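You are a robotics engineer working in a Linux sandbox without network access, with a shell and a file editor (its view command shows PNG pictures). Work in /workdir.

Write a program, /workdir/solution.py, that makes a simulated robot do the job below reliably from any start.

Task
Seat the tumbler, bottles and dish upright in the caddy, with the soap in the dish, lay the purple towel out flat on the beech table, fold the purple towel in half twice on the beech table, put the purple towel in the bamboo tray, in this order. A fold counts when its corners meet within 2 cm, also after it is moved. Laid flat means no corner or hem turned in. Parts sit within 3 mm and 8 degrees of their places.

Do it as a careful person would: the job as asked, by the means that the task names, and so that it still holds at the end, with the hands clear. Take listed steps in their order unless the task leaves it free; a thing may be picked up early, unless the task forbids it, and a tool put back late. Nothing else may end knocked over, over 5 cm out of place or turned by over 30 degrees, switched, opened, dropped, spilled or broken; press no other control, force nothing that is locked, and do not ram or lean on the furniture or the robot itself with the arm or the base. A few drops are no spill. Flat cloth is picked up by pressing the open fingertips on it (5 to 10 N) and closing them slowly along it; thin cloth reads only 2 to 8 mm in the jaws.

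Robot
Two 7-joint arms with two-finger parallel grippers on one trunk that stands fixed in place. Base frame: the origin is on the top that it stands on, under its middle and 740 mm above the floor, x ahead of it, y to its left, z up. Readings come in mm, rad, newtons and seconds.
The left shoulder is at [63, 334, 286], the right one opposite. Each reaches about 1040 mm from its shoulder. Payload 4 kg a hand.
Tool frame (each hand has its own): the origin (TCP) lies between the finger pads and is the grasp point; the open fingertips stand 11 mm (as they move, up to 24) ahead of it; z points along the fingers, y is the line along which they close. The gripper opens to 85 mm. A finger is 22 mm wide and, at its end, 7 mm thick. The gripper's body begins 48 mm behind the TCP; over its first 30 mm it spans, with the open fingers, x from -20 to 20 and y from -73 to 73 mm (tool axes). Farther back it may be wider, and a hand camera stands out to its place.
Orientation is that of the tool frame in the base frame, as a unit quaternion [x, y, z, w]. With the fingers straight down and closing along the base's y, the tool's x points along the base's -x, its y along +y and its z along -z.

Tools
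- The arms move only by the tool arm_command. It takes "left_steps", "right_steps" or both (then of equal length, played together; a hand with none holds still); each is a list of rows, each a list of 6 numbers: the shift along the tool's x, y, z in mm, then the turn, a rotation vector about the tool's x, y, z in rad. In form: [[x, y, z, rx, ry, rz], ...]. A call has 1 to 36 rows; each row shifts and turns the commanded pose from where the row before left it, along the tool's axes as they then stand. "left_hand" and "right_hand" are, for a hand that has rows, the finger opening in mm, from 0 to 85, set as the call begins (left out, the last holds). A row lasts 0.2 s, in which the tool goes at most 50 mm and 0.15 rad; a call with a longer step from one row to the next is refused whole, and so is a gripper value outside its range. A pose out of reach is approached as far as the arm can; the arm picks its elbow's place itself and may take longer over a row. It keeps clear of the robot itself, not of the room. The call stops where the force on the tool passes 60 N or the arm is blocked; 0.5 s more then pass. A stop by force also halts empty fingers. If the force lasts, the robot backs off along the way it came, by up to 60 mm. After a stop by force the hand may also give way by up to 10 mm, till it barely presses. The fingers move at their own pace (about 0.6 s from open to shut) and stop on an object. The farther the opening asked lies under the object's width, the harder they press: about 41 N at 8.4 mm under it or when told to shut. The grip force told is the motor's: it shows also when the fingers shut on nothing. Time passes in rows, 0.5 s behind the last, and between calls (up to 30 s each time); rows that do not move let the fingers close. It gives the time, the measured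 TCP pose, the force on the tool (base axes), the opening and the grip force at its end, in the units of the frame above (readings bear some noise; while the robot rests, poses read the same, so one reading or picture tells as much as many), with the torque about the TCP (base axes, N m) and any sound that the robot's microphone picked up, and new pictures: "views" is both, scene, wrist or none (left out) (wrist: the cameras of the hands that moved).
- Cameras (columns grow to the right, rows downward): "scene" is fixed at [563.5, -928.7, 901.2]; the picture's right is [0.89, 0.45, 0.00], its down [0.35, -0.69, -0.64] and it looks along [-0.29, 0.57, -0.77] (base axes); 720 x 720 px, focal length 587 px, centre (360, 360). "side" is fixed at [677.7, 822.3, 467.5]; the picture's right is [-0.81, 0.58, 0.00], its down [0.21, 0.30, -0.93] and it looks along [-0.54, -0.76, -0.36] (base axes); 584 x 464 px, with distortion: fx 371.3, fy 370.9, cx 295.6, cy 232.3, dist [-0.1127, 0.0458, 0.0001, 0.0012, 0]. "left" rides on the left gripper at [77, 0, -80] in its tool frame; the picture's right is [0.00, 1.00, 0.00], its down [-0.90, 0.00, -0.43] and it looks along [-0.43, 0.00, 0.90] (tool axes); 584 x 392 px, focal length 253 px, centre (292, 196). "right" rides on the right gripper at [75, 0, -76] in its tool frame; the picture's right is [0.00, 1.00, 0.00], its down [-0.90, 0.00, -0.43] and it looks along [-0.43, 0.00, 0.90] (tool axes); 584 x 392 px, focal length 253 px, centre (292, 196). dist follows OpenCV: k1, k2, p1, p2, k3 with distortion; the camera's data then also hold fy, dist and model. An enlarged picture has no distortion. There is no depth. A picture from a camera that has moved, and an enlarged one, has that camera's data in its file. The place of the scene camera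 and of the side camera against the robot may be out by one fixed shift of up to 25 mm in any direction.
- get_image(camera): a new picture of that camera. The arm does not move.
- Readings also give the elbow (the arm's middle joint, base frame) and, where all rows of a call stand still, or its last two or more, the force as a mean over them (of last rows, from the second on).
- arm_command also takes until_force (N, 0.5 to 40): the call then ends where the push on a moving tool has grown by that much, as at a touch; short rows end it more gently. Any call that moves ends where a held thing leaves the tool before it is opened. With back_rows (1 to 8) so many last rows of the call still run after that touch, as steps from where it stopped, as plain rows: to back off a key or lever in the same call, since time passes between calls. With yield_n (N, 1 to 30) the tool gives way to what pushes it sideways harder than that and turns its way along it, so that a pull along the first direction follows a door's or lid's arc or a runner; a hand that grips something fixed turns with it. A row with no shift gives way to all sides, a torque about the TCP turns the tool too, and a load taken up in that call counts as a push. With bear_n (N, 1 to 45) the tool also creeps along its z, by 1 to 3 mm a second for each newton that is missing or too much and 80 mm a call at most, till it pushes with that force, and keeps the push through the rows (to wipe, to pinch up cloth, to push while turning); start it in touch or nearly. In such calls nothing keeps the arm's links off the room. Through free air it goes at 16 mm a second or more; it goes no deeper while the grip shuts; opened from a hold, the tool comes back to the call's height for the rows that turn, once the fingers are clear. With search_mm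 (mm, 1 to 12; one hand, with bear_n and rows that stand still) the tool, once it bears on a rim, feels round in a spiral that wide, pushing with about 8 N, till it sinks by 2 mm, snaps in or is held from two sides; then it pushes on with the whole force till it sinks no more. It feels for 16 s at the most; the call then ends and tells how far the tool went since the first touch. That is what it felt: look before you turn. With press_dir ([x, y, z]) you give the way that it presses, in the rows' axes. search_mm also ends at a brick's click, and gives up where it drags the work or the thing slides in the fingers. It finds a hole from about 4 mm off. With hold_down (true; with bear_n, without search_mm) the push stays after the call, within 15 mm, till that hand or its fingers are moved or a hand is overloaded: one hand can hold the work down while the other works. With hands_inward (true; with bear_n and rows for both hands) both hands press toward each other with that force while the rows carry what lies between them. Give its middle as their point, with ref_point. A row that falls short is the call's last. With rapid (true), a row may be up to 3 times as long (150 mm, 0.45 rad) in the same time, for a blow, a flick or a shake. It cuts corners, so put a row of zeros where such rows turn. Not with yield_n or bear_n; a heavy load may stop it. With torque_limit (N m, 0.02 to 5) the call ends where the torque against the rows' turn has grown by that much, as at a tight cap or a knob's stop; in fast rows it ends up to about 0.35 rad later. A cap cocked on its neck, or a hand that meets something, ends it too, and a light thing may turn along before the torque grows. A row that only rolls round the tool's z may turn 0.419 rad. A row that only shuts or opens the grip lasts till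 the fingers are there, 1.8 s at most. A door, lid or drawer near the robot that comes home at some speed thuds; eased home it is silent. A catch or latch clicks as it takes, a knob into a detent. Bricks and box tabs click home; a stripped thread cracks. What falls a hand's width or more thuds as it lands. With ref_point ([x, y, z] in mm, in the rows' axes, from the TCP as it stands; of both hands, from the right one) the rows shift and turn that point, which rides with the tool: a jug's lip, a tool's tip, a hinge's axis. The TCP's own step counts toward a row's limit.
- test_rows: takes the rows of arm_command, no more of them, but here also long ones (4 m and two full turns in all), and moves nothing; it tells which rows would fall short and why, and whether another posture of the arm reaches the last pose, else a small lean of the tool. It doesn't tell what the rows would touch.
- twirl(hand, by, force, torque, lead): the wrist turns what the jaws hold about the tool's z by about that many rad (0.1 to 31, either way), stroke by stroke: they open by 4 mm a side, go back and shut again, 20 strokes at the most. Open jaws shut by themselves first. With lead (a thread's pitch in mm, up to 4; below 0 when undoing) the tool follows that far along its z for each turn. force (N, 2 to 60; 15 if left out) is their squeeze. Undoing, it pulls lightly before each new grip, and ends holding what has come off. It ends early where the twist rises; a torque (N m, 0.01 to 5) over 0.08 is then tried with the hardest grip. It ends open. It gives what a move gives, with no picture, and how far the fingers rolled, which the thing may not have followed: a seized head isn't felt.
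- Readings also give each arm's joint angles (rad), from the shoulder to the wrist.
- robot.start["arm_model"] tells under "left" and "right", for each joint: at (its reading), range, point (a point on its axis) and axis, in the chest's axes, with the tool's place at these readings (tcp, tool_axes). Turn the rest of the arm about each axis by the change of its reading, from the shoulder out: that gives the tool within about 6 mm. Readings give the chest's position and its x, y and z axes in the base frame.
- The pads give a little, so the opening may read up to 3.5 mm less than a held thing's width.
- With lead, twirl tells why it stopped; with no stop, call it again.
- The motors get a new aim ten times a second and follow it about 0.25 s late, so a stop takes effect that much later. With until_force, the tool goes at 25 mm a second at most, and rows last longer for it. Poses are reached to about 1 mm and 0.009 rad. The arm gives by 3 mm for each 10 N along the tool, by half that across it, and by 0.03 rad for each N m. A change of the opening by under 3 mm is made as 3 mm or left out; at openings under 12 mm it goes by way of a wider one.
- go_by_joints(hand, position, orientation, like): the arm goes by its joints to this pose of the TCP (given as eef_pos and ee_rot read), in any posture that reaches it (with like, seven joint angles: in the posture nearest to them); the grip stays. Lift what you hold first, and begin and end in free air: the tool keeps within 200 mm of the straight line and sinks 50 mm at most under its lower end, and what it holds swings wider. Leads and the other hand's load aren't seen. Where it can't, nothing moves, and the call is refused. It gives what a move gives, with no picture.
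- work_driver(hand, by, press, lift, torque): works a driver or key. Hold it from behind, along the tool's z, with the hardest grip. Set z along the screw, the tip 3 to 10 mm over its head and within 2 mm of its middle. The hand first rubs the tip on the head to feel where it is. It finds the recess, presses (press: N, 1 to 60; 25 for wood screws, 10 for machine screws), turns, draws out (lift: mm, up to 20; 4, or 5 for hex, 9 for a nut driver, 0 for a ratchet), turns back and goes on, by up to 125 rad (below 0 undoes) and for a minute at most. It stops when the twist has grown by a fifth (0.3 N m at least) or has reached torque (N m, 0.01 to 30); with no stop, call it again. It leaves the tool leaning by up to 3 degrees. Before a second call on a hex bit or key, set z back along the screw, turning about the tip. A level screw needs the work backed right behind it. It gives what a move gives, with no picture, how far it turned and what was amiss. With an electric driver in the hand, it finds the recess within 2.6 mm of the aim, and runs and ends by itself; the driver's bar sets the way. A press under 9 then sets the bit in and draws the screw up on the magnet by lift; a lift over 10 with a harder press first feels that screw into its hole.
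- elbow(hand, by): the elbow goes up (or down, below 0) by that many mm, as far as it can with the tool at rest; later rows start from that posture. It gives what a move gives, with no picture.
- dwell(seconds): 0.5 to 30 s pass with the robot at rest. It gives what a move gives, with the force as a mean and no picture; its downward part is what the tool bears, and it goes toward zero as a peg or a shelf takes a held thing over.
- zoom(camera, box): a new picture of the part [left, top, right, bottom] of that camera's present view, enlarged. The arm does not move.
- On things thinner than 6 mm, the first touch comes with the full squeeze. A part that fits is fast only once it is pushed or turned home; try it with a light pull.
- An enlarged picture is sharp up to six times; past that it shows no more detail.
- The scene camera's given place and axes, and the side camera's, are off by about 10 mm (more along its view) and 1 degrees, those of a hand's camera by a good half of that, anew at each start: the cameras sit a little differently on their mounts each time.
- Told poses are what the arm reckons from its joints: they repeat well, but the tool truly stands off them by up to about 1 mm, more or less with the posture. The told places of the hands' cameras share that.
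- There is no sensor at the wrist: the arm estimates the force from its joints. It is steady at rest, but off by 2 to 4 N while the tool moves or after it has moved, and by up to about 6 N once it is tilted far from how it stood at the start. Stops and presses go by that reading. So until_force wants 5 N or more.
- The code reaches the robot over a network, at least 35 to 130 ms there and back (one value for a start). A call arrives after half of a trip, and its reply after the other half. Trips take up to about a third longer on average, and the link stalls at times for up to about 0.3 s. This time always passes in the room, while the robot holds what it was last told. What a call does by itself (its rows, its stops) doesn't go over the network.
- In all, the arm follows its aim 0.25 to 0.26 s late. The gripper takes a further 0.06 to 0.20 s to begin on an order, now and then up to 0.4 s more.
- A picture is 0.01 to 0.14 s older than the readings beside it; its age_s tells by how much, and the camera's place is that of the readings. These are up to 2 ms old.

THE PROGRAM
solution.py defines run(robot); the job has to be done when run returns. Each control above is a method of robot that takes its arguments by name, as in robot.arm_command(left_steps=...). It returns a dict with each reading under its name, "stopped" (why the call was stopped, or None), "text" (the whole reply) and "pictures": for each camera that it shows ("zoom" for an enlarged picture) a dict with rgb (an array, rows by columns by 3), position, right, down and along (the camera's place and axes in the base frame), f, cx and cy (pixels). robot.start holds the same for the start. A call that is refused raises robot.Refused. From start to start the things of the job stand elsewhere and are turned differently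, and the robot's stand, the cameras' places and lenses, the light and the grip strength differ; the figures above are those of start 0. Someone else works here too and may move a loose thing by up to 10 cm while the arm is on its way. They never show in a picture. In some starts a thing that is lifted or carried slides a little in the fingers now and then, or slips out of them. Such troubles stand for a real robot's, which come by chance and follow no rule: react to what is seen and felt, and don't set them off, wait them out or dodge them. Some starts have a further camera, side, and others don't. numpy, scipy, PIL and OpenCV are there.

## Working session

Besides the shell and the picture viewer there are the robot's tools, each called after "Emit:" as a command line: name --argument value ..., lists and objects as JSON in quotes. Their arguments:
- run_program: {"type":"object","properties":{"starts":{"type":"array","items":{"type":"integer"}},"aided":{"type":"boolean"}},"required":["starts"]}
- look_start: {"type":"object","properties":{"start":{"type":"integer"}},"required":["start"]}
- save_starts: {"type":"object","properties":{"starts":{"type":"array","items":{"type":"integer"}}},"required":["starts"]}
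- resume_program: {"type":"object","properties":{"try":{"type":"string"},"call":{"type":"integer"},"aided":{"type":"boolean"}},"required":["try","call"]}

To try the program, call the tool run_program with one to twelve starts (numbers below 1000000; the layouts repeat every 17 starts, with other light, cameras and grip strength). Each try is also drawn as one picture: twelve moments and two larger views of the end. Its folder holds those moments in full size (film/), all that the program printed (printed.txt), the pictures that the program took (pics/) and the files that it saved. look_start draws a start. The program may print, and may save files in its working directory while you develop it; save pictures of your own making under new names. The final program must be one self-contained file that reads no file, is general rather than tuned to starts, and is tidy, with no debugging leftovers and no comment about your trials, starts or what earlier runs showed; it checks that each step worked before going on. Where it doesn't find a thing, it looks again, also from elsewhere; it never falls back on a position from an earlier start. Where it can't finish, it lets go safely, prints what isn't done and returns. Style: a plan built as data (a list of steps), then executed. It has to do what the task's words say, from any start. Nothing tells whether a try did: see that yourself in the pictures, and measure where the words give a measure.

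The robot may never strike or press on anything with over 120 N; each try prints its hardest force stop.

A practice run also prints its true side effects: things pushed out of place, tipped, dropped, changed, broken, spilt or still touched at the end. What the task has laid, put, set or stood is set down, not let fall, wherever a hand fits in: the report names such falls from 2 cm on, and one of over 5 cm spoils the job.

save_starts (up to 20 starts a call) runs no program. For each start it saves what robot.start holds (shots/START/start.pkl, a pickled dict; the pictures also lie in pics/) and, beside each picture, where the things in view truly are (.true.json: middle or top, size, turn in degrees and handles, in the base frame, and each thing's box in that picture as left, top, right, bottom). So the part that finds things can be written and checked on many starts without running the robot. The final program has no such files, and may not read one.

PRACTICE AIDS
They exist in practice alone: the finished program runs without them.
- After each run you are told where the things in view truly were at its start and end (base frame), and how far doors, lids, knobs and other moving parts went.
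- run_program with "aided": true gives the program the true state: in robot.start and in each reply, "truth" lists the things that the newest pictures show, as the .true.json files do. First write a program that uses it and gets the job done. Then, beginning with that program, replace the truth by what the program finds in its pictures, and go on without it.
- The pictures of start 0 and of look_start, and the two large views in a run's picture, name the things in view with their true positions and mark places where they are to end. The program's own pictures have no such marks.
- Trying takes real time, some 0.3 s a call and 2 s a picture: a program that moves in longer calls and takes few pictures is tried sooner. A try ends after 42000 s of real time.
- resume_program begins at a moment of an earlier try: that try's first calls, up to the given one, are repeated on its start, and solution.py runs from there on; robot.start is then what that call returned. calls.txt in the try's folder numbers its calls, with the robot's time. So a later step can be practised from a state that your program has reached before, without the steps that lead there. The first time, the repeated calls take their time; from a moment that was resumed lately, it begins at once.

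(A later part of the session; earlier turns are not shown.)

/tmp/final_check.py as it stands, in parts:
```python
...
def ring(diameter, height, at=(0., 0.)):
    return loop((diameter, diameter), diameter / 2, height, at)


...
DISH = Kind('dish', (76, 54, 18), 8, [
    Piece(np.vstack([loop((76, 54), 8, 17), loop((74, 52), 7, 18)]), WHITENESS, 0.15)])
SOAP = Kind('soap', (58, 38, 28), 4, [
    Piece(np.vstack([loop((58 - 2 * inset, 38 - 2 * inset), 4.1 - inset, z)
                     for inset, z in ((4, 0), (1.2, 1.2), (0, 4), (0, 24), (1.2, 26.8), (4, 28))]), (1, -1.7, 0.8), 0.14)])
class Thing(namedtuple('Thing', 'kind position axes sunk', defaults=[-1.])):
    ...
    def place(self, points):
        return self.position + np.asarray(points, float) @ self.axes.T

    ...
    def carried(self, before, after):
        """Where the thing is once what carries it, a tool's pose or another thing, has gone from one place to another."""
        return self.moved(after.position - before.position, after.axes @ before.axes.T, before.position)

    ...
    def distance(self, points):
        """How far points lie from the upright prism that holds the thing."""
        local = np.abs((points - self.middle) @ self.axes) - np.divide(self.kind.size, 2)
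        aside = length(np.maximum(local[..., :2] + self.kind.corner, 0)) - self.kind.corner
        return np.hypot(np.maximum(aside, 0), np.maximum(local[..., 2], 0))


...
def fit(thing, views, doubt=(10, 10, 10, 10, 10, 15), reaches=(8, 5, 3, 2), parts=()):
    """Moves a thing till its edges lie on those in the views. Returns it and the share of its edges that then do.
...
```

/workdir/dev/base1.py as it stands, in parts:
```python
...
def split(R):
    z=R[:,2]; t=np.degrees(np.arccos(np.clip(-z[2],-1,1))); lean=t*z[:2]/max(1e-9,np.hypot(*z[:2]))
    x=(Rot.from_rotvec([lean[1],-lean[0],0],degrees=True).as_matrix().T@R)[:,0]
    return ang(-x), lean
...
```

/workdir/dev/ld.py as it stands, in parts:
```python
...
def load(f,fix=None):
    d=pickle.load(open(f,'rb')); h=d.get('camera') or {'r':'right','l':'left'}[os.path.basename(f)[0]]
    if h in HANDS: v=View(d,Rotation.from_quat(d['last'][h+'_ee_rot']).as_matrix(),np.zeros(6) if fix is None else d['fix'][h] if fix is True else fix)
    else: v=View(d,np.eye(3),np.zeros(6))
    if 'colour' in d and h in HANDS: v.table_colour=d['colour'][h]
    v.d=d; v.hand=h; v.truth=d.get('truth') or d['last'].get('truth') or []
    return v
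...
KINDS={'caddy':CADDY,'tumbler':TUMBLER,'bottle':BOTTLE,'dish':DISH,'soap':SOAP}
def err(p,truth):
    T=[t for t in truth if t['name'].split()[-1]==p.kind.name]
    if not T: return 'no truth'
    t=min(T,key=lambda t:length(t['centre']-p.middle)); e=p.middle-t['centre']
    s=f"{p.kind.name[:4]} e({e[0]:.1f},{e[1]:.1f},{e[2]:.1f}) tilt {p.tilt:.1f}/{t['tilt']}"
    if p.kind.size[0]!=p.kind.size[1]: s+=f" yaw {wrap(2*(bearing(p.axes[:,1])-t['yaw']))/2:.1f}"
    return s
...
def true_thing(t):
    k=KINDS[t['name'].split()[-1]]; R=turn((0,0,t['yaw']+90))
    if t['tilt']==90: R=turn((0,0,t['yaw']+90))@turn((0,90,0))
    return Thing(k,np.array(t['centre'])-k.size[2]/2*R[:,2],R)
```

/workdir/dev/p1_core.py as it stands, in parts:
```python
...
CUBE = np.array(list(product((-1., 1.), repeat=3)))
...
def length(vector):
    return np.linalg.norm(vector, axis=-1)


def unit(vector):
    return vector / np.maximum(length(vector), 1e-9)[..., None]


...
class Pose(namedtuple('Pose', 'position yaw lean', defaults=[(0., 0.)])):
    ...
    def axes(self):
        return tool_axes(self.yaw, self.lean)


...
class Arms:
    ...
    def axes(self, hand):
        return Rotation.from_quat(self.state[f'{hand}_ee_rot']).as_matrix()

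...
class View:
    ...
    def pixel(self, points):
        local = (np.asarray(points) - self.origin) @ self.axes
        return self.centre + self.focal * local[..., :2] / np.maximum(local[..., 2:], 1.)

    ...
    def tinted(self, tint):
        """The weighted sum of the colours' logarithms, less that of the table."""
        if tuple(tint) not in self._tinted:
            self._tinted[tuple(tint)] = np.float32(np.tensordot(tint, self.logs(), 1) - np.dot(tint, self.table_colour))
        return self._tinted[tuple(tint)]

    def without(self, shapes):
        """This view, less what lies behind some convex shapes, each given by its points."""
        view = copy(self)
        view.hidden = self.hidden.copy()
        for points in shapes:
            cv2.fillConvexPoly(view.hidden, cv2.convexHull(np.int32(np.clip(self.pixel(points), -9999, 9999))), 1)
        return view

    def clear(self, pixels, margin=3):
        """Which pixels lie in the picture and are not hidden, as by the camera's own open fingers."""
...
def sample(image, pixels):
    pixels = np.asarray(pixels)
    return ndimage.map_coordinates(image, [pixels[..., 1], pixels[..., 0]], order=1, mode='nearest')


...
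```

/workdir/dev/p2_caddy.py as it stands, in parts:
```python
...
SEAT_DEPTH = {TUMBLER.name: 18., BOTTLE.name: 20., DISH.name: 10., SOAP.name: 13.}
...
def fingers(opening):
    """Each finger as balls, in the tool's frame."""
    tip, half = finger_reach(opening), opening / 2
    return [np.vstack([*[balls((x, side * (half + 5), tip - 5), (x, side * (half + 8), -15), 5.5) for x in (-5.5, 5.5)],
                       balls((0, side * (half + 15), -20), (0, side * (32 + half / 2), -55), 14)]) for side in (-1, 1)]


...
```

View /tmp/a.png

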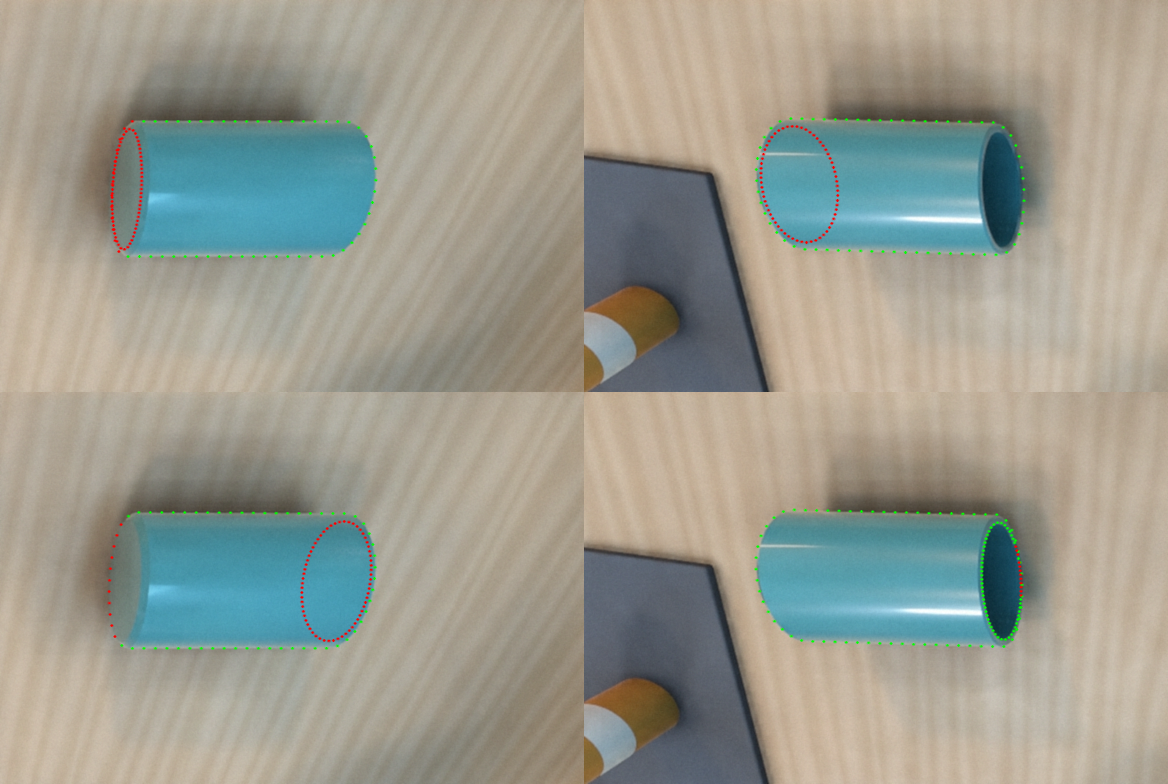

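```bash
cd /workdir/runs/027_start44; grep -n "left the tool" log.txt | cut -c1-150; sed -n '/^05[3-9]/,/^08[0-9]_pick_hand/p' log.txt | cut -c1-200 | grep -v "# seat" | head -60; grep -h -B3 "left the tool" ../0*_start*/log.txt | grep -v towel | grep -E "grip|insert|set_down" | cut -c1-90 | head -40
```

```text
83:060_seat_next_insert t113 R[366, -505, 152]w32.0F2  STOP stopped in row 4 (right hand): the held thing left the tool; the commanded pose is now the
84:   # TROUBLE stopped in row 4 (right hand): the held thing left the tool; the commanded pose is now the measured one
053_look_at_view_from PIC right
054_view_from_go t102 R[300, -622, 214]w85.3F5   
055_look_at_view_from PIC right
   # part soap[365,-514,20]t0.0/0 e(-0.0,-0.3,-0.4)y-0.5 1.00
   # plan soap c20 to [ 187. -351.   33.] t7 lean 22/23 yaw -95/-180 h120
056_pick_go t106 R[365, -505, 100]w54.4F3   
057_pick_hand_view PIC right
   # above soap[365,-514,20]t0.4/0 e(0.0,-0.0,-0.4)y-0.3 1.00
058_seat_next_pick t110 R[366, -506, 45]w54.4F1   
059_seat_next_pick t111 R[366, -506, 45]w38.2F1   
   # grip 38.20 23.10
060_seat_next_insert t113 R[366, -505, 152]w32.0F2  STOP stopped in row 4 (right hand): the held thing left the tool; the commanded pose is now the 
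   # TROUBLE stopped in row 4 (right hand): the held thing left the tool; the commanded pose is now the measured one
061_NOTE_scene PIC scene
062_recover_let_go t114 R[366, -505, 152]w54.0F2   
063_recover_let_go t115 R[365, -505, 213]w54.0F2   
064_execute_recover t116 R[365, -505, 212]w54.0F2   
065_survey_go t121 R[250, -586, 340]w85.3F3   
066_recover_survey PIC right
067_survey_go t124 R[450, -584, 340]w85.3F2   
068_recover_survey PIC right
069_survey_go t127 R[450, -395, 341]w85.3F2   
070_recover_survey PIC right
071_survey_go t129 R[250, -395, 339]w85.3F3   
072_recover_survey PIC right
073_view_from_go t138 R[375, -385, 241]w85.3F2   
074_side_views_view_from PIC right
075_view_from_go t139 R[300, -257, 240]w85.3F3   
076_side_views_view_from PIC right
   # caddy cadd[281,-351,18]t6.6/6 e(-0.6,-0.6,-1.6)y0.3 0.92
   # survey cadd[281,-351,18]t6.6/6 e(-0.6,-0.6,-1.6)y0.3 True tumb[241,-472,49]t0.6/0 e(-0.6,-0.5,-1.2) bott[215,-636,15]t88.9/90 e(0.7,-0.8,0.3) bott[540,-600,42]t1.1/0 e(-0.1,-0.2,0.6) bott[415,-56
STEP seat part 2 of 6 in the caddy 139
077_view_from_go t142 R[405, -406, 215]w85.3F2   
078_look_at_view_from PIC right
079_view_from_go t145 R[266, -615, 215]w85.3F4   
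080_look_at_view_from PIC right
   # part soap[338,-510,29]t4.2/90 e(4.7,-0.3,4.3)y48.1 0.45
   # plan soap c19 to [ 187. -351.   33.] t7 lean 25/23 yaw 86/180 h120
081_pick_go t148 R[331, -522, 107]w54.0F3   
082_pick_hand_view PIC right
   # grip 29.50 25.60
314_seat_next_insert t563 R[448, -532, 185]w24.5F1  STOP stopped in row 5 (right hand): th
   # grip 52.80 18.30
081_seat_next_insert t133 R[240, -495, 137]w47.5F3  STOP stopped in row 4 (right hand): th
   # grip 29.50 23.40
141_seat_next_set_down t268 R[332, -484, 127]w22.8F3  STOP stopped in row 5 (right hand): 
   # grip 30.00 18.10
111_seat_next_insert t193 R[320, -585, 129]w23.5F1  STOP stopped in row 4 (right hand): th
   # grip 54.00 17.30
042_seat_next_insert t78 R[158, -573, 194]w48.4F2  STOP stopped in row 6 (right hand): the
   # grip 29.40 20.00
060_seat_next_insert t107 R[346, -564, 101]w24.3F2  STOP stopped in row 10 (right hand): t
   # grip 29.40 20.50
121_seat_next_insert t212 R[398, -572, 128]w24.3F2  STOP stopped in row 5 (right hand): th
   # grip 54.10 25.90
176_seat_next_insert t307 R[544, -539, 90]w48.0F3  STOP stopped in row 6 (right hand): the
   # grip 38.20 23.10
060_seat_next_insert t113 R[366, -505, 152]w32.0F2  STOP stopped in row 4 (right hand): th
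```

```bash
cd /workdir/runs/027_start44; cat ../../dev/mont.py; ls *look_at*png | head -20; python3 - <<'E'
import cv2,numpy as np,glob
fs=['053_look_at_view_from.png','055_look_at_view_from.png','078_look_at_view_from.png','080_look_at_view_from.png']+sorted(glob.glob('03[4-9]_look_at*png'))[:2]
ims=[cv2.imread(f) for f in fs]
cv2.imwrite('/tmp/a.png',np.vstack([np.hstack(ims[i:i+2]) for i in (0,2,4)]))
E
```

```text
import sys, cv2, numpy as np
# mont.py out cols scale files...
out, cols, sc = sys.argv[1], int(sys.argv[2]), float(sys.argv[3])
ims=[]
for f in sys.argv[4:]:
    im=cv2.imread(f)
    im=cv2.resize(im,None,fx=sc,fy=sc,interpolation=cv2.INTER_AREA if sc<1 else cv2.INTER_CUBIC)
    cv2.putText(im,'/'.join(f.split('/')[-2:])[4:-4],(3,14),0,0.5,(0,255,255),1)
    ims.append(im)
h=max(i.shape[0] for i in ims); w=max(i.shape[1] for i in ims)
rows=(len(ims)+cols-1)//cols
W=np.zeros((rows*h,cols*w,3),np.uint8)
for k,i in enumerate(ims): W[k//cols*h:k//cols*h+i.shape[0],k%cols*w:k%cols*w+i.shape[1]]=i
cv2.imwrite(out,W)
023_look_at_view_from.png
025_look_at_view_from.png
027_look_at_view_from.png
029_look_at_view_from.png
035_look_at_view_from.png
037_look_at_view_from.png
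053_look_at_view_from.png
055_look_at_view_from.png
078_look_at_view_from.png
080_look_at_view_from.png
102_look_at_view_from.png
104_look_at_view_from.png
126_look_at_view_from.png
128_look_at_view_from.png
150_look_at_view_from.png
152_look_at_view_from.png
175_look_at_view_from.png
177_look_at_view_from.png
```

View /tmp/a.png

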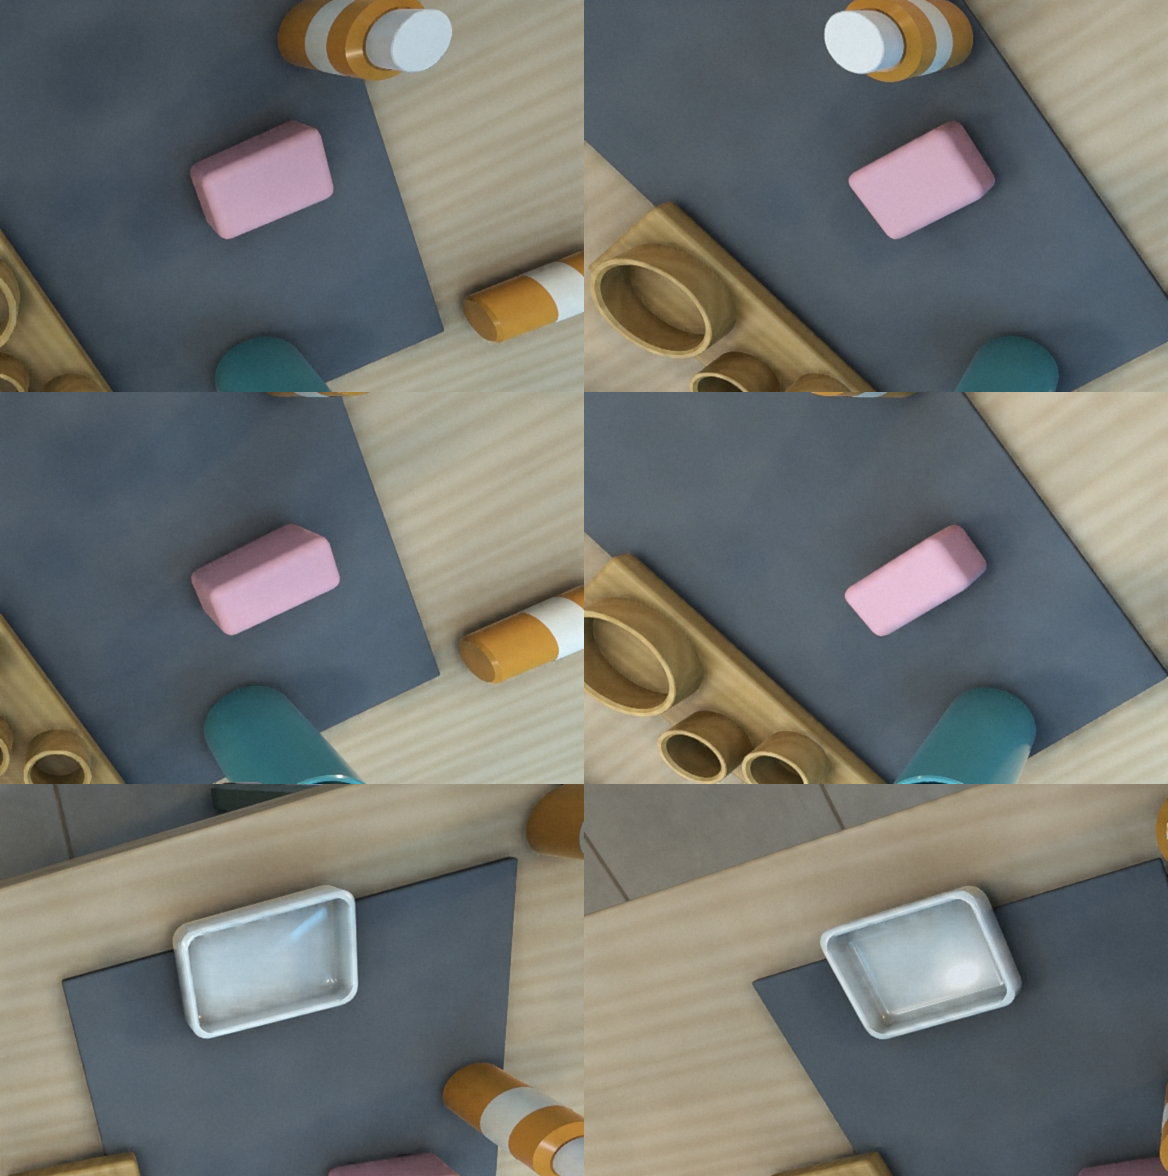

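```bash
cd /workdir/runs/027_start40; cat > /tmp/d1.py <<'E'
exec(open('/workdir/dev/ld.py').read())
fs=[f for f in sorted(glob.glob('*.pkl')) if 45<int(f[:3])<110 and ('survey' in f or 'look_at' in f)]
ims=[]
for f in fs:
    v=load(f,True); t=[t for t in v.truth if 'tumbler' in t['name']]
    if not t: continue
    T=true_thing(dict(t[0],yaw=t[0]['yaw']+180)); out=[]
    for name,z,s in (('mouth',88,1),('foot',0,-1)):
        c=s*unit(v.origin-T.place((0,0,z)))@T.axes[:,2]
        if c>0.1:
            px=v.pixel(T.place(ring(30,z)))
            if v.clear(px).all(): out.append((name,round(c,2),[round(float(np.median(sample(v.tinted(k),px))),2) for k in np.eye(3)]))
    px=v.pixel(T.middle+ring(20,27)); out.append(('side',[round(float(np.median(sample(v.tinted(k),px))),2) for k in np.eye(3)]))
    print(f[:20],out)
E
python3 /tmp/d1.py; cd ..; grep -h "# part" 02[27]_start*/log.txt 01[5-7]_start*/log.txt | awk '{k=substr($3,1,4); s=$NF; a[k]=a[k]" "s} END{for(k in a) print k, a[k]}' | cut -c1-700
```

```text
048_recover_survey.p [('foot', np.float64(0.23), [-0.56, -0.37, -0.29]), ('side', [-0.87, -0.09, 0.15])]
050_recover_survey.p [('foot', np.float64(0.59), [-0.85, -0.41, -0.29]), ('side', [-0.84, -0.06, 0.16])]
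052_recover_survey.p [('side', [-0.28, -0.22, -0.2])]
054_recover_survey.p [('side', [-0.18, -0.12, -0.09])]
060_look_at_view_fro [('foot', np.float64(0.26), [-0.52, -0.29, -0.23]), ('side', [-0.86, -0.06, 0.18])]
062_look_at_view_fro [('mouth', np.float64(0.32), [-1.94, -0.91, -0.6]), ('side', [-0.67, -0.04, 0.18])]
066_recover_survey.p [('foot', np.float64(0.23), [-0.55, -0.35, -0.27]), ('side', [-0.85, -0.07, 0.18])]
068_recover_survey.p [('foot', np.float64(0.59), [-0.87, -0.42, -0.3]), ('side', [-0.85, -0.07, 0.15])]
070_recover_survey.p [('side', [-0.15, -0.09, -0.08])]
072_recover_survey.p [('side', [-0.24, -0.17, -0.14])]
078_look_at_view_fro [('foot', np.float64(0.26), [-0.57, -0.34, -0.27]), ('side', [-0.89, -0.1, 0.15])]
080_look_at_view_fro [('mouth', np.float64(0.32), [-1.89, -0.88, -0.55]), ('side', [-0.62, 0.01, 0.22])]
084_recover_survey.p [('foot', np.float64(0.23), [-0.48, -0.28, -0.21]), ('side', [-0.78, -0.0, 0.24])]
086_recover_survey.p [('foot', np.float64(0.59), [-0.82, -0.36, -0.23]), ('side', [-0.8, -0.02, 0.21])]
088_recover_survey.p [('side', [-0.21, -0.14, -0.12])]
090_recover_survey.p [('side', [-0.19, -0.12, -0.09])]
096_look_at_view_fro [('foot', np.float64(0.28), [-0.56, -0.32, -0.25]), ('side', [-0.86, -0.07, 0.17])]
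098_look_at_view_fro [('mouth', np.float64(0.31), [-2.02, -0.98, -0.65]), ('side', [-0.71, -0.08, 0.13])]
102_recover_survey.p [('foot', np.float64(0.23), [-0.56, -0.35, -0.28]), ('side', [-0.86, -0.08, 0.16])]
104_recover_survey.p [('foot', np.float64(0.59), [-0.86, -0.39, -0.26]), ('side', [-0.82, -0.02, 0.21])]
106_recover_survey.p [('side', [-0.24, -0.19, -0.15])]
109_recover_survey.p [('side', [-0.1, -0.04, 0.0])]
bott  0.69 0.64 0.76 0.74 0.71 0.66 0.68 0.70 0.68 0.67 0.67 0.63 0.65 0.64 0.72 0.77 0.66 0.75 0.78 0.70 0.73 0.75 0.61 0.64 0.67 0.61 0.64 0.73 0.77 0.70 0.61 0.74 0.64 0.74 0.76 0.71 0.65 0.64 0.71 0.69 0.74 0.62 0.54 0.56 0.63 0.70 0.63 0.35 0.64 0.62 0.66 0.69 0.69 0.68 0.65 0.69 0.69 0.68 0.73 0.67 0.74 0.58 0.62 0.68 0.72 0.70 0.70 0.61 0.73 0.70 0.78 0.73 0.65 0.75 0.71 0.63 0.65 0.70 0.66 0.63 0.69 0.53 0.75 0.00 0.71 0.65 0.66 0.73 0.57 0.77 0.71 0.62 0.52 0.57 0.55 0.54 0.63 0.69 0.62 0.60 0.61 0.53 0.72 0.00
dish  0.99 1.00 1.00 0.95 0.88 0.92 1.00 1.00 0.98 1.00 1.00 1.00 0.99 0.99 0.48 0.84 0.88 1.00 0.89 0.99 0.98 0.92 0.86 0.89
tumb  0.75 0.78 0.88 0.82 0.91 0.80 0.82 0.78 0.34 0.32 0.34 0.34 0.34 0.86 0.71 0.82 0.81 0.80 0.80 0.83 0.84 0.83 0.80 0.85 0.87 0.86 0.81 0.89 0.88 0.84 0.89 0.83 0.83 0.75 0.84
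soap  1.00 0.93 0.98 1.00 0.94 0.93 0.94 0.94 0.95 0.93 1.00 1.00 0.98 1.00 0.93 1.00 1.00 0.98 0.96 0.96 0.98 1.00 0.45 0.41 0.45 0.46 0.27 0.93 0.99 0.90 0.90 0.98 0.99 0.99 0.99 1.00 0.98 0.98 0.98 0.95 0.98 0.97 0.98 1.00 1.00 1.00 0.97 0.97 0.97 0.98
```

```bash
cd /workdir/runs; grep -nE "# caddy|TROUBLE|searched|# short|# entry|^STEP|# plan" 027_start41/log.txt | cut -c1-210 | head -60
```

```text
1:STEP calibrate the hand cameras 0
14:STEP find the caddy and its parts 16
37:STEP seat part 1 of 6 in the caddy 62
43:   # plan tumbler c14 to [ 266. -411.   59.] t0 lean 16/12 yaw 79/165 h62
52:   # caddy cadd[371,-411,19]t0.1/0 e(1.1,0.3,-3.3)y-0.1 0.94
54:   # entry [-0.5  0.1 26.2] tumb[266,-411,85]t0.2/0 e(-0.6,0.3,-1.2)
56:   # short [ 0.1 -0.   1.6]
63:   # caddy cadd[372,-411,19]t0.2/0 e(2.0,0.1,-3.3)y0.0 0.88
70:STEP seat part 2 of 6 in the caddy 95
76:   # plan bottle c18 to [ 398. -427.   56.] t0 lean 45/45 yaw -91/165 h62
85:   # caddy cadd[371,-410,19]t0.2/0 e(1.0,0.5,-3.0)y-0.1 0.68
87:   # entry [-0.  -0.3 28.7] bott[396,-426,85]t0.3/1 e(-2.5,0.7,-0.3)
89:   # short [ 0.1  0.2 19.6]
91:   # searched [-5.3  0.8  2. ] time: 138.4 left_eef_pos: [398.7, 300.0, 330.2] left_ee_rot: [1.0, 0.003, 0.002, 0.0] left_contact_force: [0.6, -0.2, 0.2] left_mean force: [0.57, -0.18, 0.19] left_torque: [-0
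98:   # caddy cadd[380,-411,19]t0.2/0 e(1.7,-0.1,-3.4)y-0.1 0.69
105:STEP seat part 3 of 6 in the caddy 146
111:   # plan bottle c10 to [ 369. -395.   56.] t0 lean 0/0 yaw 139/165 h62
120:   # caddy cadd[380,-411,19]t0.4/0 e(1.9,-0.1,-3.2)y-0.2 0.65
122:   # entry [-0.3  0.1 28.2] bott[370,-395,84]t0.6/1 e(0.7,-0.5,-2.9)
124:   # short [-0.3  0.1  0.3]
131:   # caddy cadd[380,-411,19]t0.3/0 e(1.9,-0.1,-2.9)y-0.1 0.66
138:STEP seat part 4 of 6 in the caddy 175
144:   # plan bottle c12 to [ 333. -427.   56.] t0 lean 0/0 yaw 132/-165 h62
153:   # caddy cadd[380,-411,19]t0.5/0 e(2.0,0.3,-2.9)y-0.3 0.67
155:   # entry [ 0.   0.3 27.9] bott[333,-427,84]t0.6/1 e(0.2,-0.2,-2.3)
157:   # short [0.  0.4 0.9]
164:   # caddy cadd[380,-411,19]t0.8/0 e(1.9,0.4,-2.8)y-0.5 0.60
171:STEP seat part 5 of 6 in the caddy 203
177:   # plan dish c13 to [ 474. -411.   24.] t1 lean 0/1 yaw -166/180 h62
186:   # caddy cadd[380,-411,19]t0.8/0 e(2.3,0.1,-2.8)y-0.4 0.83
188:   # entry [-0.   0.2 17.9] dish[474,-412,42]t0.8/1 e(1.5,-0.2,-2.1)y-0.3
190:   # short [-0.2  0.5  1.9]
197:   # caddy cadd[380,-411,20]t0.6/0 e(2.2,0.0,-1.9)y-0.5 0.65
204:STEP seat part 6 of 6 in the caddy 231
210:   # plan soap c14 to [ 475. -412.   35.] t1 lean 0/1 yaw -167/179 h120
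219:   # caddy cadd[381,-412,20]t0.6/0 e(3.4,-0.7,-2.0)y-0.7 0.35
220:   # TROUBLE the caddy is not where it was
239:   # caddy cadd[380,-412,20]t0.4/0 e(1.9,-0.9,-2.5)y-0.3 0.64
247:STEP seat part 6 of 6 in the caddy 277
254:   # plan soap c14 to [ 475. -412.   35.] t0 lean 0/0 yaw -167/180 h120
263:   # caddy cadd[381,-412,19]t0.4/0 e(3.2,-0.9,-2.5)y-0.3 0.42
265:   # entry [-0.2  0.8 20.7] soap[476,-412,55]t0.5/0 e(1.4,-0.3,-1.9)y0.5
267:   # short [ 0.2 -0.1  2.3]
274:   # caddy cadd[380,-412,19]t0.2/0 e(1.8,-0.7,-2.6)y-0.3 0.61
281:STEP find the tray 308
288:STEP lay the towel out flat 316
343:STEP lay the towel out flat 434
357:STEP lay the towel out flat 469
368:STEP fold the towel in half 485
399:STEP fold the towel in half again 529
427:STEP lay the towel out flat 565
533:   # TROUBLE no two opposite corners were caught
549:STEP lay the towel out flat 768
```

```bash
cd /workdir/runs; cat > /tmp/d2.py <<'E'
exec(open('/workdir/dev/ld.py').read())
for f in sorted(glob.glob('02[27]_start*/*insert_hand_view.pkl')):
    v=load(f,True); last=v.d['last']
    if abs(last['right_opening']-38)>3 and int(f[-24:-21])%3: continue
    tr=v.truth; cd=[t for t in tr if 'caddy' in t['name']][0]
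    tcp=np.array(last['right_eef_pos']); ax=Rotation.from_quat(last['right_ee_rot']).as_matrix()
    P=[true_thing(t) for t in tr if t['name'].split()[-1] in KINDS and 'caddy' not in t['name']]
    held=min(P,key=lambda p:length(p.middle-tcp))
    shapes=[(fi[:,None,:3]+fi[:,None,3:]*CUBE).reshape(-1,3) for fi in fingers(last['right_opening'])]
    w=v.without(tcp+s@ax.T for s in shapes).without([held.points])
    best=None
    for flip in (0,180):
        C=true_thing(dict(cd,yaw=cd['yaw']+flip))
        parts=[p._replace(sunk=SEAT_DEPTH[p.kind.name]+3) if C.distance(p.position)<1 else p for p in P if p is not held]
        c,s=fit(C,[w],(2,2,.5,.5,.3,1),(8,5,3,2),parts)
        if best is None or s>best[0]: best=s,C,parts,c
    s,C,parts,c=best; out=[]
    for sh in ((15,0,0),(0,15,0),(-25,25,0),(36,0,0),(0,-60,0)):
        G=C._replace(position=C.position+sh); pp=[p.carried(C,G) if p.seated else p for p in parts]
        out.append(round(float(fit(G,[w],(2,2,.5,.5,.3,1),(8,5,3,2),pp)[1]),2))
    print(f[:15],held.kind.name,sum(p.seated for p in parts),round(s,2),out)
E
python3 /tmp/d2.py
```

```text
022_start17/061 soap 1 0.62 [0.0, 0.05, 0.07, 0.0, 0.0]
022_start18/066 bottle 1 0.92 [0.09, 0.05, 0.11, 0.12, 0.11]
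022_start19/135 soap 5 0.44 [0.23, 0.0, 0.0, 0.0, 0.0]
022_start20/146 soap 5 0.59 [0.0, 0.0, 0.0, 0.0, 0.0]
022_start21/133 soap 5 0.65 [0.15, 0.31, 0.0, 0.33, 0.0]
022_start22/133 soap 5 0.41 [0.19, 0.0, 0.0, 0.25, 0.0]
027_start18/093 bottle 2 0.76 [0.21, 0.42, 0.13, 0.12, 0.16]
027_start18/111 bottle 3 0.8 [0.16, 0.14, 0.0, 0.08, 0.0]
027_start18/129 bottle 4 0.59 [0.08, 0.05, 0.0, 0.1, 0.0]
027_start18/147 tumbler 5 0.85 [0.0, 0.0, 0.0, 0.0, 0.0]
027_start41/134 soap 5 0.39 [0.21, 0.0, 0.0, 0.25, 0.0]
027_start41/163 soap 5 0.42 [0.32, 0.0, 0.0, 0.37, 0.0]
027_start42/134 soap 5 0.51 [0.37, 0.47, 0.0, 0.38, 0.0]
027_start43/159 bottle 3 0.58 [0.09, 0.05, 0.07, 0.11, 0.03]
027_start43/220 soap 5 0.36 [0.28, 0.0, 0.0, 0.0, 0.0]
027_start43/249 soap 5 0.34 [0.44, 0.16, 0.0, 0.0, 0.0]
027_start43/278 soap 5 0.44 [0.48, 0.0, 0.0, 0.0, 0.0]
```

```bash
cd /workdir/runs; python3 ../dev/mont.py /tmp/a.png 3 0.8 027_start43/249*.png 027_start41/134*.png 022_start22/133*.png 027_start42/134*.png 022_start19/135*.png 022_start17/061*.png
```

```text
(no output)
```

View /tmp/a.png

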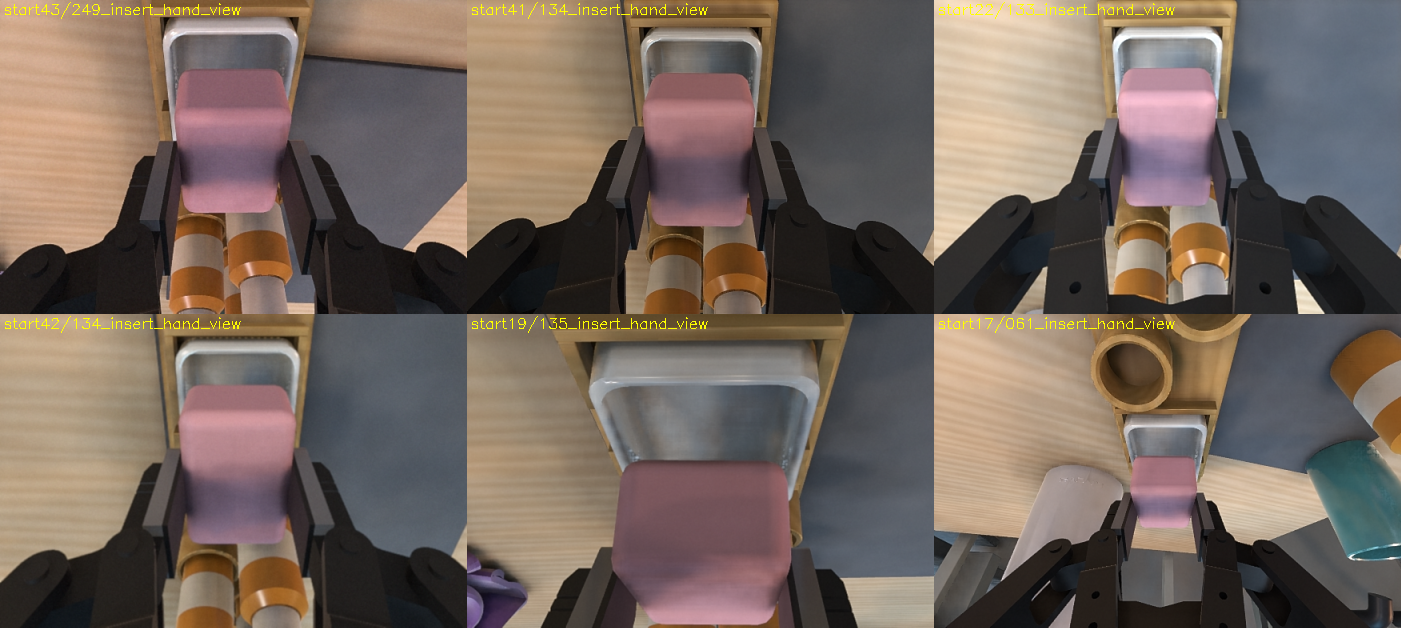

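```bash
cd /workdir/runs; cat > /tmp/d2.py <<'E'
exec(open('/workdir/dev/ld.py').read())
for f in sorted(glob.glob('02[27]_start*/*insert_hand_view.pkl')+glob.glob('01[67]_start*/*insert_hand_view.pkl')):
    v=load(f,True); last=v.d['last']
    if abs(last['right_opening']-38)>3 and abs(last['right_opening']-58)>2: continue
    tr=v.truth
    tcp=np.array(last['right_eef_pos']); ax=Rotation.from_quat(last['right_ee_rot']).as_matrix()
    P=[true_thing(t) for t in tr if t['name'].split()[-1] in KINDS and 'caddy' not in t['name']]
    held=min(P,key=lambda p:length(p.middle-tcp))
    if held.kind is not SOAP: continue
    shapes=[(fi[:,None,:3]+fi[:,None,3:]*CUBE).reshape(-1,3) for fi in fingers(last['right_opening'])]
    w=v.without(tcp+s@ax.T for s in shapes).without([held.points])
    D=[p for p in P if p.kind is DISH][0]._replace(sunk=13.); out=[]
    d,s=fit(D,[w],(2,2,.5,.5,.3,1)); h,hs=fit(held,[v.without(tcp+s@ax.T for s in shapes)],(2,2,.5,.5,.3,1))
    for sh in ((15,0,0),(0,15,0),(-25,25,0),(36,0,0),(0,-60,0)):
        out.append(round(float(fit(D._replace(position=D.position+sh),[w],(2,2,.5,.5,.3,1))[1]),2))
    print(f[:15],err(d,tr),round(s,2),out,err(h,tr),round(hs,2))
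E
python3 /tmp/d2.py; grep -h -A3 "# caddy.*$" 02[27]_start*/log.txt | grep -B3 "entry.*soap" | grep -E "caddy|entry" | cut -c1-100; grep -h "# seat soap" 02[27]_start*/log.txt | awk '$NF>0.5' | cut -c1-90 | uniq | tail -30
```

```text
022_start17/061 dish e(-1.4,0.8,0.0) tilt 0.0/0 yaw -0.1 0.81 [0.0, 0.0, 0.0, 0.0, 0.0] soap e(-1.8,0.4,-0.1) tilt 0.0/0 yaw -0.0 1.0
022_start19/135 dish e(0.0,0.0,0.0) tilt 0.0/0 yaw 0.0 0.0 [0.0, 0.0, 0.0, 0.0, 0.0] soap e(-0.2,0.1,-0.3) tilt 0.0/1 yaw -0.0 1.0
022_start20/146 dish e(0.2,0.4,0.0) tilt 0.0/0 yaw -0.2 0.97 [0.0, 0.0, 0.0, 0.0, 0.0] soap e(-0.2,-0.1,-0.1) tilt 0.0/3 yaw 0.3 0.84
022_start21/133 dish e(-0.0,-0.5,-0.0) tilt 0.0/0 yaw -0.1 0.94 [0.0, 0.0, 0.0, 0.0, 0.0] soap e(-1.5,0.4,-0.2) tilt 0.0/0 yaw 0.1 0.96
022_start22/133 dish e(0.9,0.6,-0.1) tilt 0.0/0 yaw 0.1 0.8 [0.0, 0.0, 0.0, 0.0, 0.0] soap e(0.2,0.6,-0.2) tilt 0.0/1 yaw -0.0 0.8
027_start18/062 dish e(0.0,0.0,0.0) tilt 0.0/0 yaw 0.0 0.0 [0.0, 0.0, 0.0, 0.0, 0.0] soap e(0.1,1.0,-0.1) tilt 0.0/1 yaw 0.1 0.79
027_start41/134 dish e(0.3,1.3,-0.0) tilt 0.0/0 yaw 0.1 0.52 [0.0, 0.0, 0.0, 0.0, 0.0] soap e(1.8,1.3,-0.1) tilt 0.0/0 yaw 0.2 0.65
027_start41/163 dish e(0.6,1.1,-0.0) tilt 0.0/0 yaw 0.1 0.53 [0.0, 0.0, 0.0, 0.0, 0.0] soap e(2.0,0.7,-0.1) tilt 0.0/0 yaw 0.1 0.66
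027_start42/134 dish e(-0.7,0.2,-0.1) tilt 0.0/0 yaw -0.0 0.9 [0.0, 0.0, 0.0, 0.0, 0.0] soap e(-1.1,0.1,-0.1) tilt 0.0/1 yaw 0.2 1.0
027_start43/220 dish e(0.0,0.0,0.0) tilt 0.0/0 yaw 0.0 0.0 [0.0, 0.0, 0.0, 0.0, 0.0] soap e(-0.6,0.2,-0.1) tilt 0.0/3 yaw -0.0 0.75
027_start43/249 dish e(0.0,0.1,-0.0) tilt 0.0/0 yaw 0.2 0.72 [0.0, 0.0, 0.0, 0.0, 0.0] soap e(-0.0,-0.1,-0.1) tilt 0.0/2 yaw -0.2 0.76
027_start43/278 dish e(0.1,0.1,-0.1) tilt 0.0/0 yaw 0.2 0.68 [0.0, 0.0, 0.0, 0.0, 0.0] soap e(-0.3,0.2,-0.1) tilt 0.1/2 yaw -0.1 1.0
   # caddy cadd[272,-367,21]t0.2/0 e(-0.8,0.3,-1.0)y0.5 0.68
   # entry [ 0.5 -0.4 21.1] soap[183,-397,57]t0.3/0 e(0.5,0.5,0.8)y0.5
   # caddy cadd[385,-380,21]t1.0/0 e(0.9,-1.3,-1.3)y0.4 0.49
   # entry [-0.3 -0.1 21.2] soap[479,-387,56]t1.2/1 e(0.8,-0.4,0.3)y-0.4
   # caddy cadd[321,-376,23]t1.1/0 e(2.5,-0.5,0.9)y0.1 0.52
   # entry [-0.3 -0.1 20.9] soap[407,-415,60]t1.0/2 e(-0.5,-0.1,0.2)y-0.1
   # caddy cadd[352,-466,21]t0.6/0 e(0.5,-2.1,-0.6)y-0.5 0.61
   # entry [ 0.4  0.4 21.3] soap[445,-469,58]t1.0/1 e(-0.8,-0.3,-0.1)y-0.4
   # caddy cadd[280,-402,22]t0.6/0 e(2.6,1.2,-0.2)y-0.6 0.62
   # entry [-0.4 -0.1 20.8] soap[373,-384,58]t0.6/1 e(0.6,0.2,0.0)y0.0
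   # caddy cadd[273,-390,21]t0.0/0 e(-0.4,-0.2,-0.8)y-0.1 0.57
   # entry [ 0.3 -0.1 20.8] soap[181,-374,57]t0.4/1 e(-0.3,-0.8,-0.1)y-0.3
   # caddy cadd[381,-412,19]t0.4/0 e(3.2,-0.9,-2.5)y-0.3 0.42
   # entry [-0.2  0.8 20.7] soap[476,-412,55]t0.5/0 e(1.4,-0.3,-1.9)y0.5
   # caddy cadd[265,-462,21]t0.7/0 e(-0.2,0.1,-1.0)y0.7 0.45
   # entry [-0.5  0.1 20.1] soap[359,-461,56]t0.3/1 e(-2.2,-0.5,-0.9)y0.7
   # caddy cadd[430,-399,22]t1.2/0 e(2.2,-1.8,-0.3)y1.0 0.45
   # entry [-0.1  0.1 20.9] soap[525,-388,57]t1.5/1 e(0.9,-0.0,0.3)y-0.1
   # seat soap[183,-396,38]t0.0/0 e(0.5,1.0,0.6)y0.6 0.82
   # seat soap[183,-396,38]t0.6/0 e(0.3,0.8,0.8)y0.7 0.82
   # seat soap[184,-395,38]t0.3/0 e(1.2,1.5,1.4)y0.5 0.86
   # seat soap[184,-396,37]t0.3/0 e(1.0,1.3,0.4)y0.4 0.83
   # seat soap[184,-396,38]t0.8/0 e(1.1,1.0,1.0)y0.5 0.91
   # seat soap[184,-396,38]t0.8/0 e(1.0,1.3,0.7)y0.7 0.81
   # seat soap[478,-388,37]t0.9/0 e(0.0,-0.6,-0.3)y0.5 0.85
   # seat soap[478,-388,37]t0.9/0 e(-0.5,-0.6,-0.1)y0.5 0.82
   # seat soap[407,-414,38]t0.9/0 e(-0.9,-0.3,0.7)y0.4 0.78
   # seat soap[407,-414,39]t1.1/0 e(-1.1,0.2,1.8)y0.6 0.82
   # seat soap[446,-469,37]t1.0/0 e(-1.0,-0.8,-0.0)y0.3 0.99
   # seat soap[372,-385,37]t0.7/0 e(0.4,-0.8,-0.4)y-0.4 0.81
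   # seat soap[182,-373,38]t0.4/0 e(0.8,0.0,0.8)y-0.7 0.98
   # seat soap[182,-373,38]t0.2/0 e(1.2,-0.0,1.1)y-0.6 1.00
   # seat soap[182,-373,38]t0.2/0 e(0.8,-0.0,0.7)y-0.4 0.98
   # seat soap[182,-373,38]t0.9/0 e(0.8,-0.9,0.8)y-0.8 1.00
   # seat soap[181,-372,36]t1.4/0 e(0.0,-0.0,-0.8)y-0.5 0.81
   # seat soap[476,-411,35]t0.6/0 e(0.8,0.3,-2.0)y0.5 0.99
   # seat soap[359,-460,37]t0.6/0 e(-1.1,0.7,-0.3)y0.3 0.88
   # seat soap[524,-388,37]t1.3/0 e(-0.5,-1.4,-0.2)y-0.1 0.85
```

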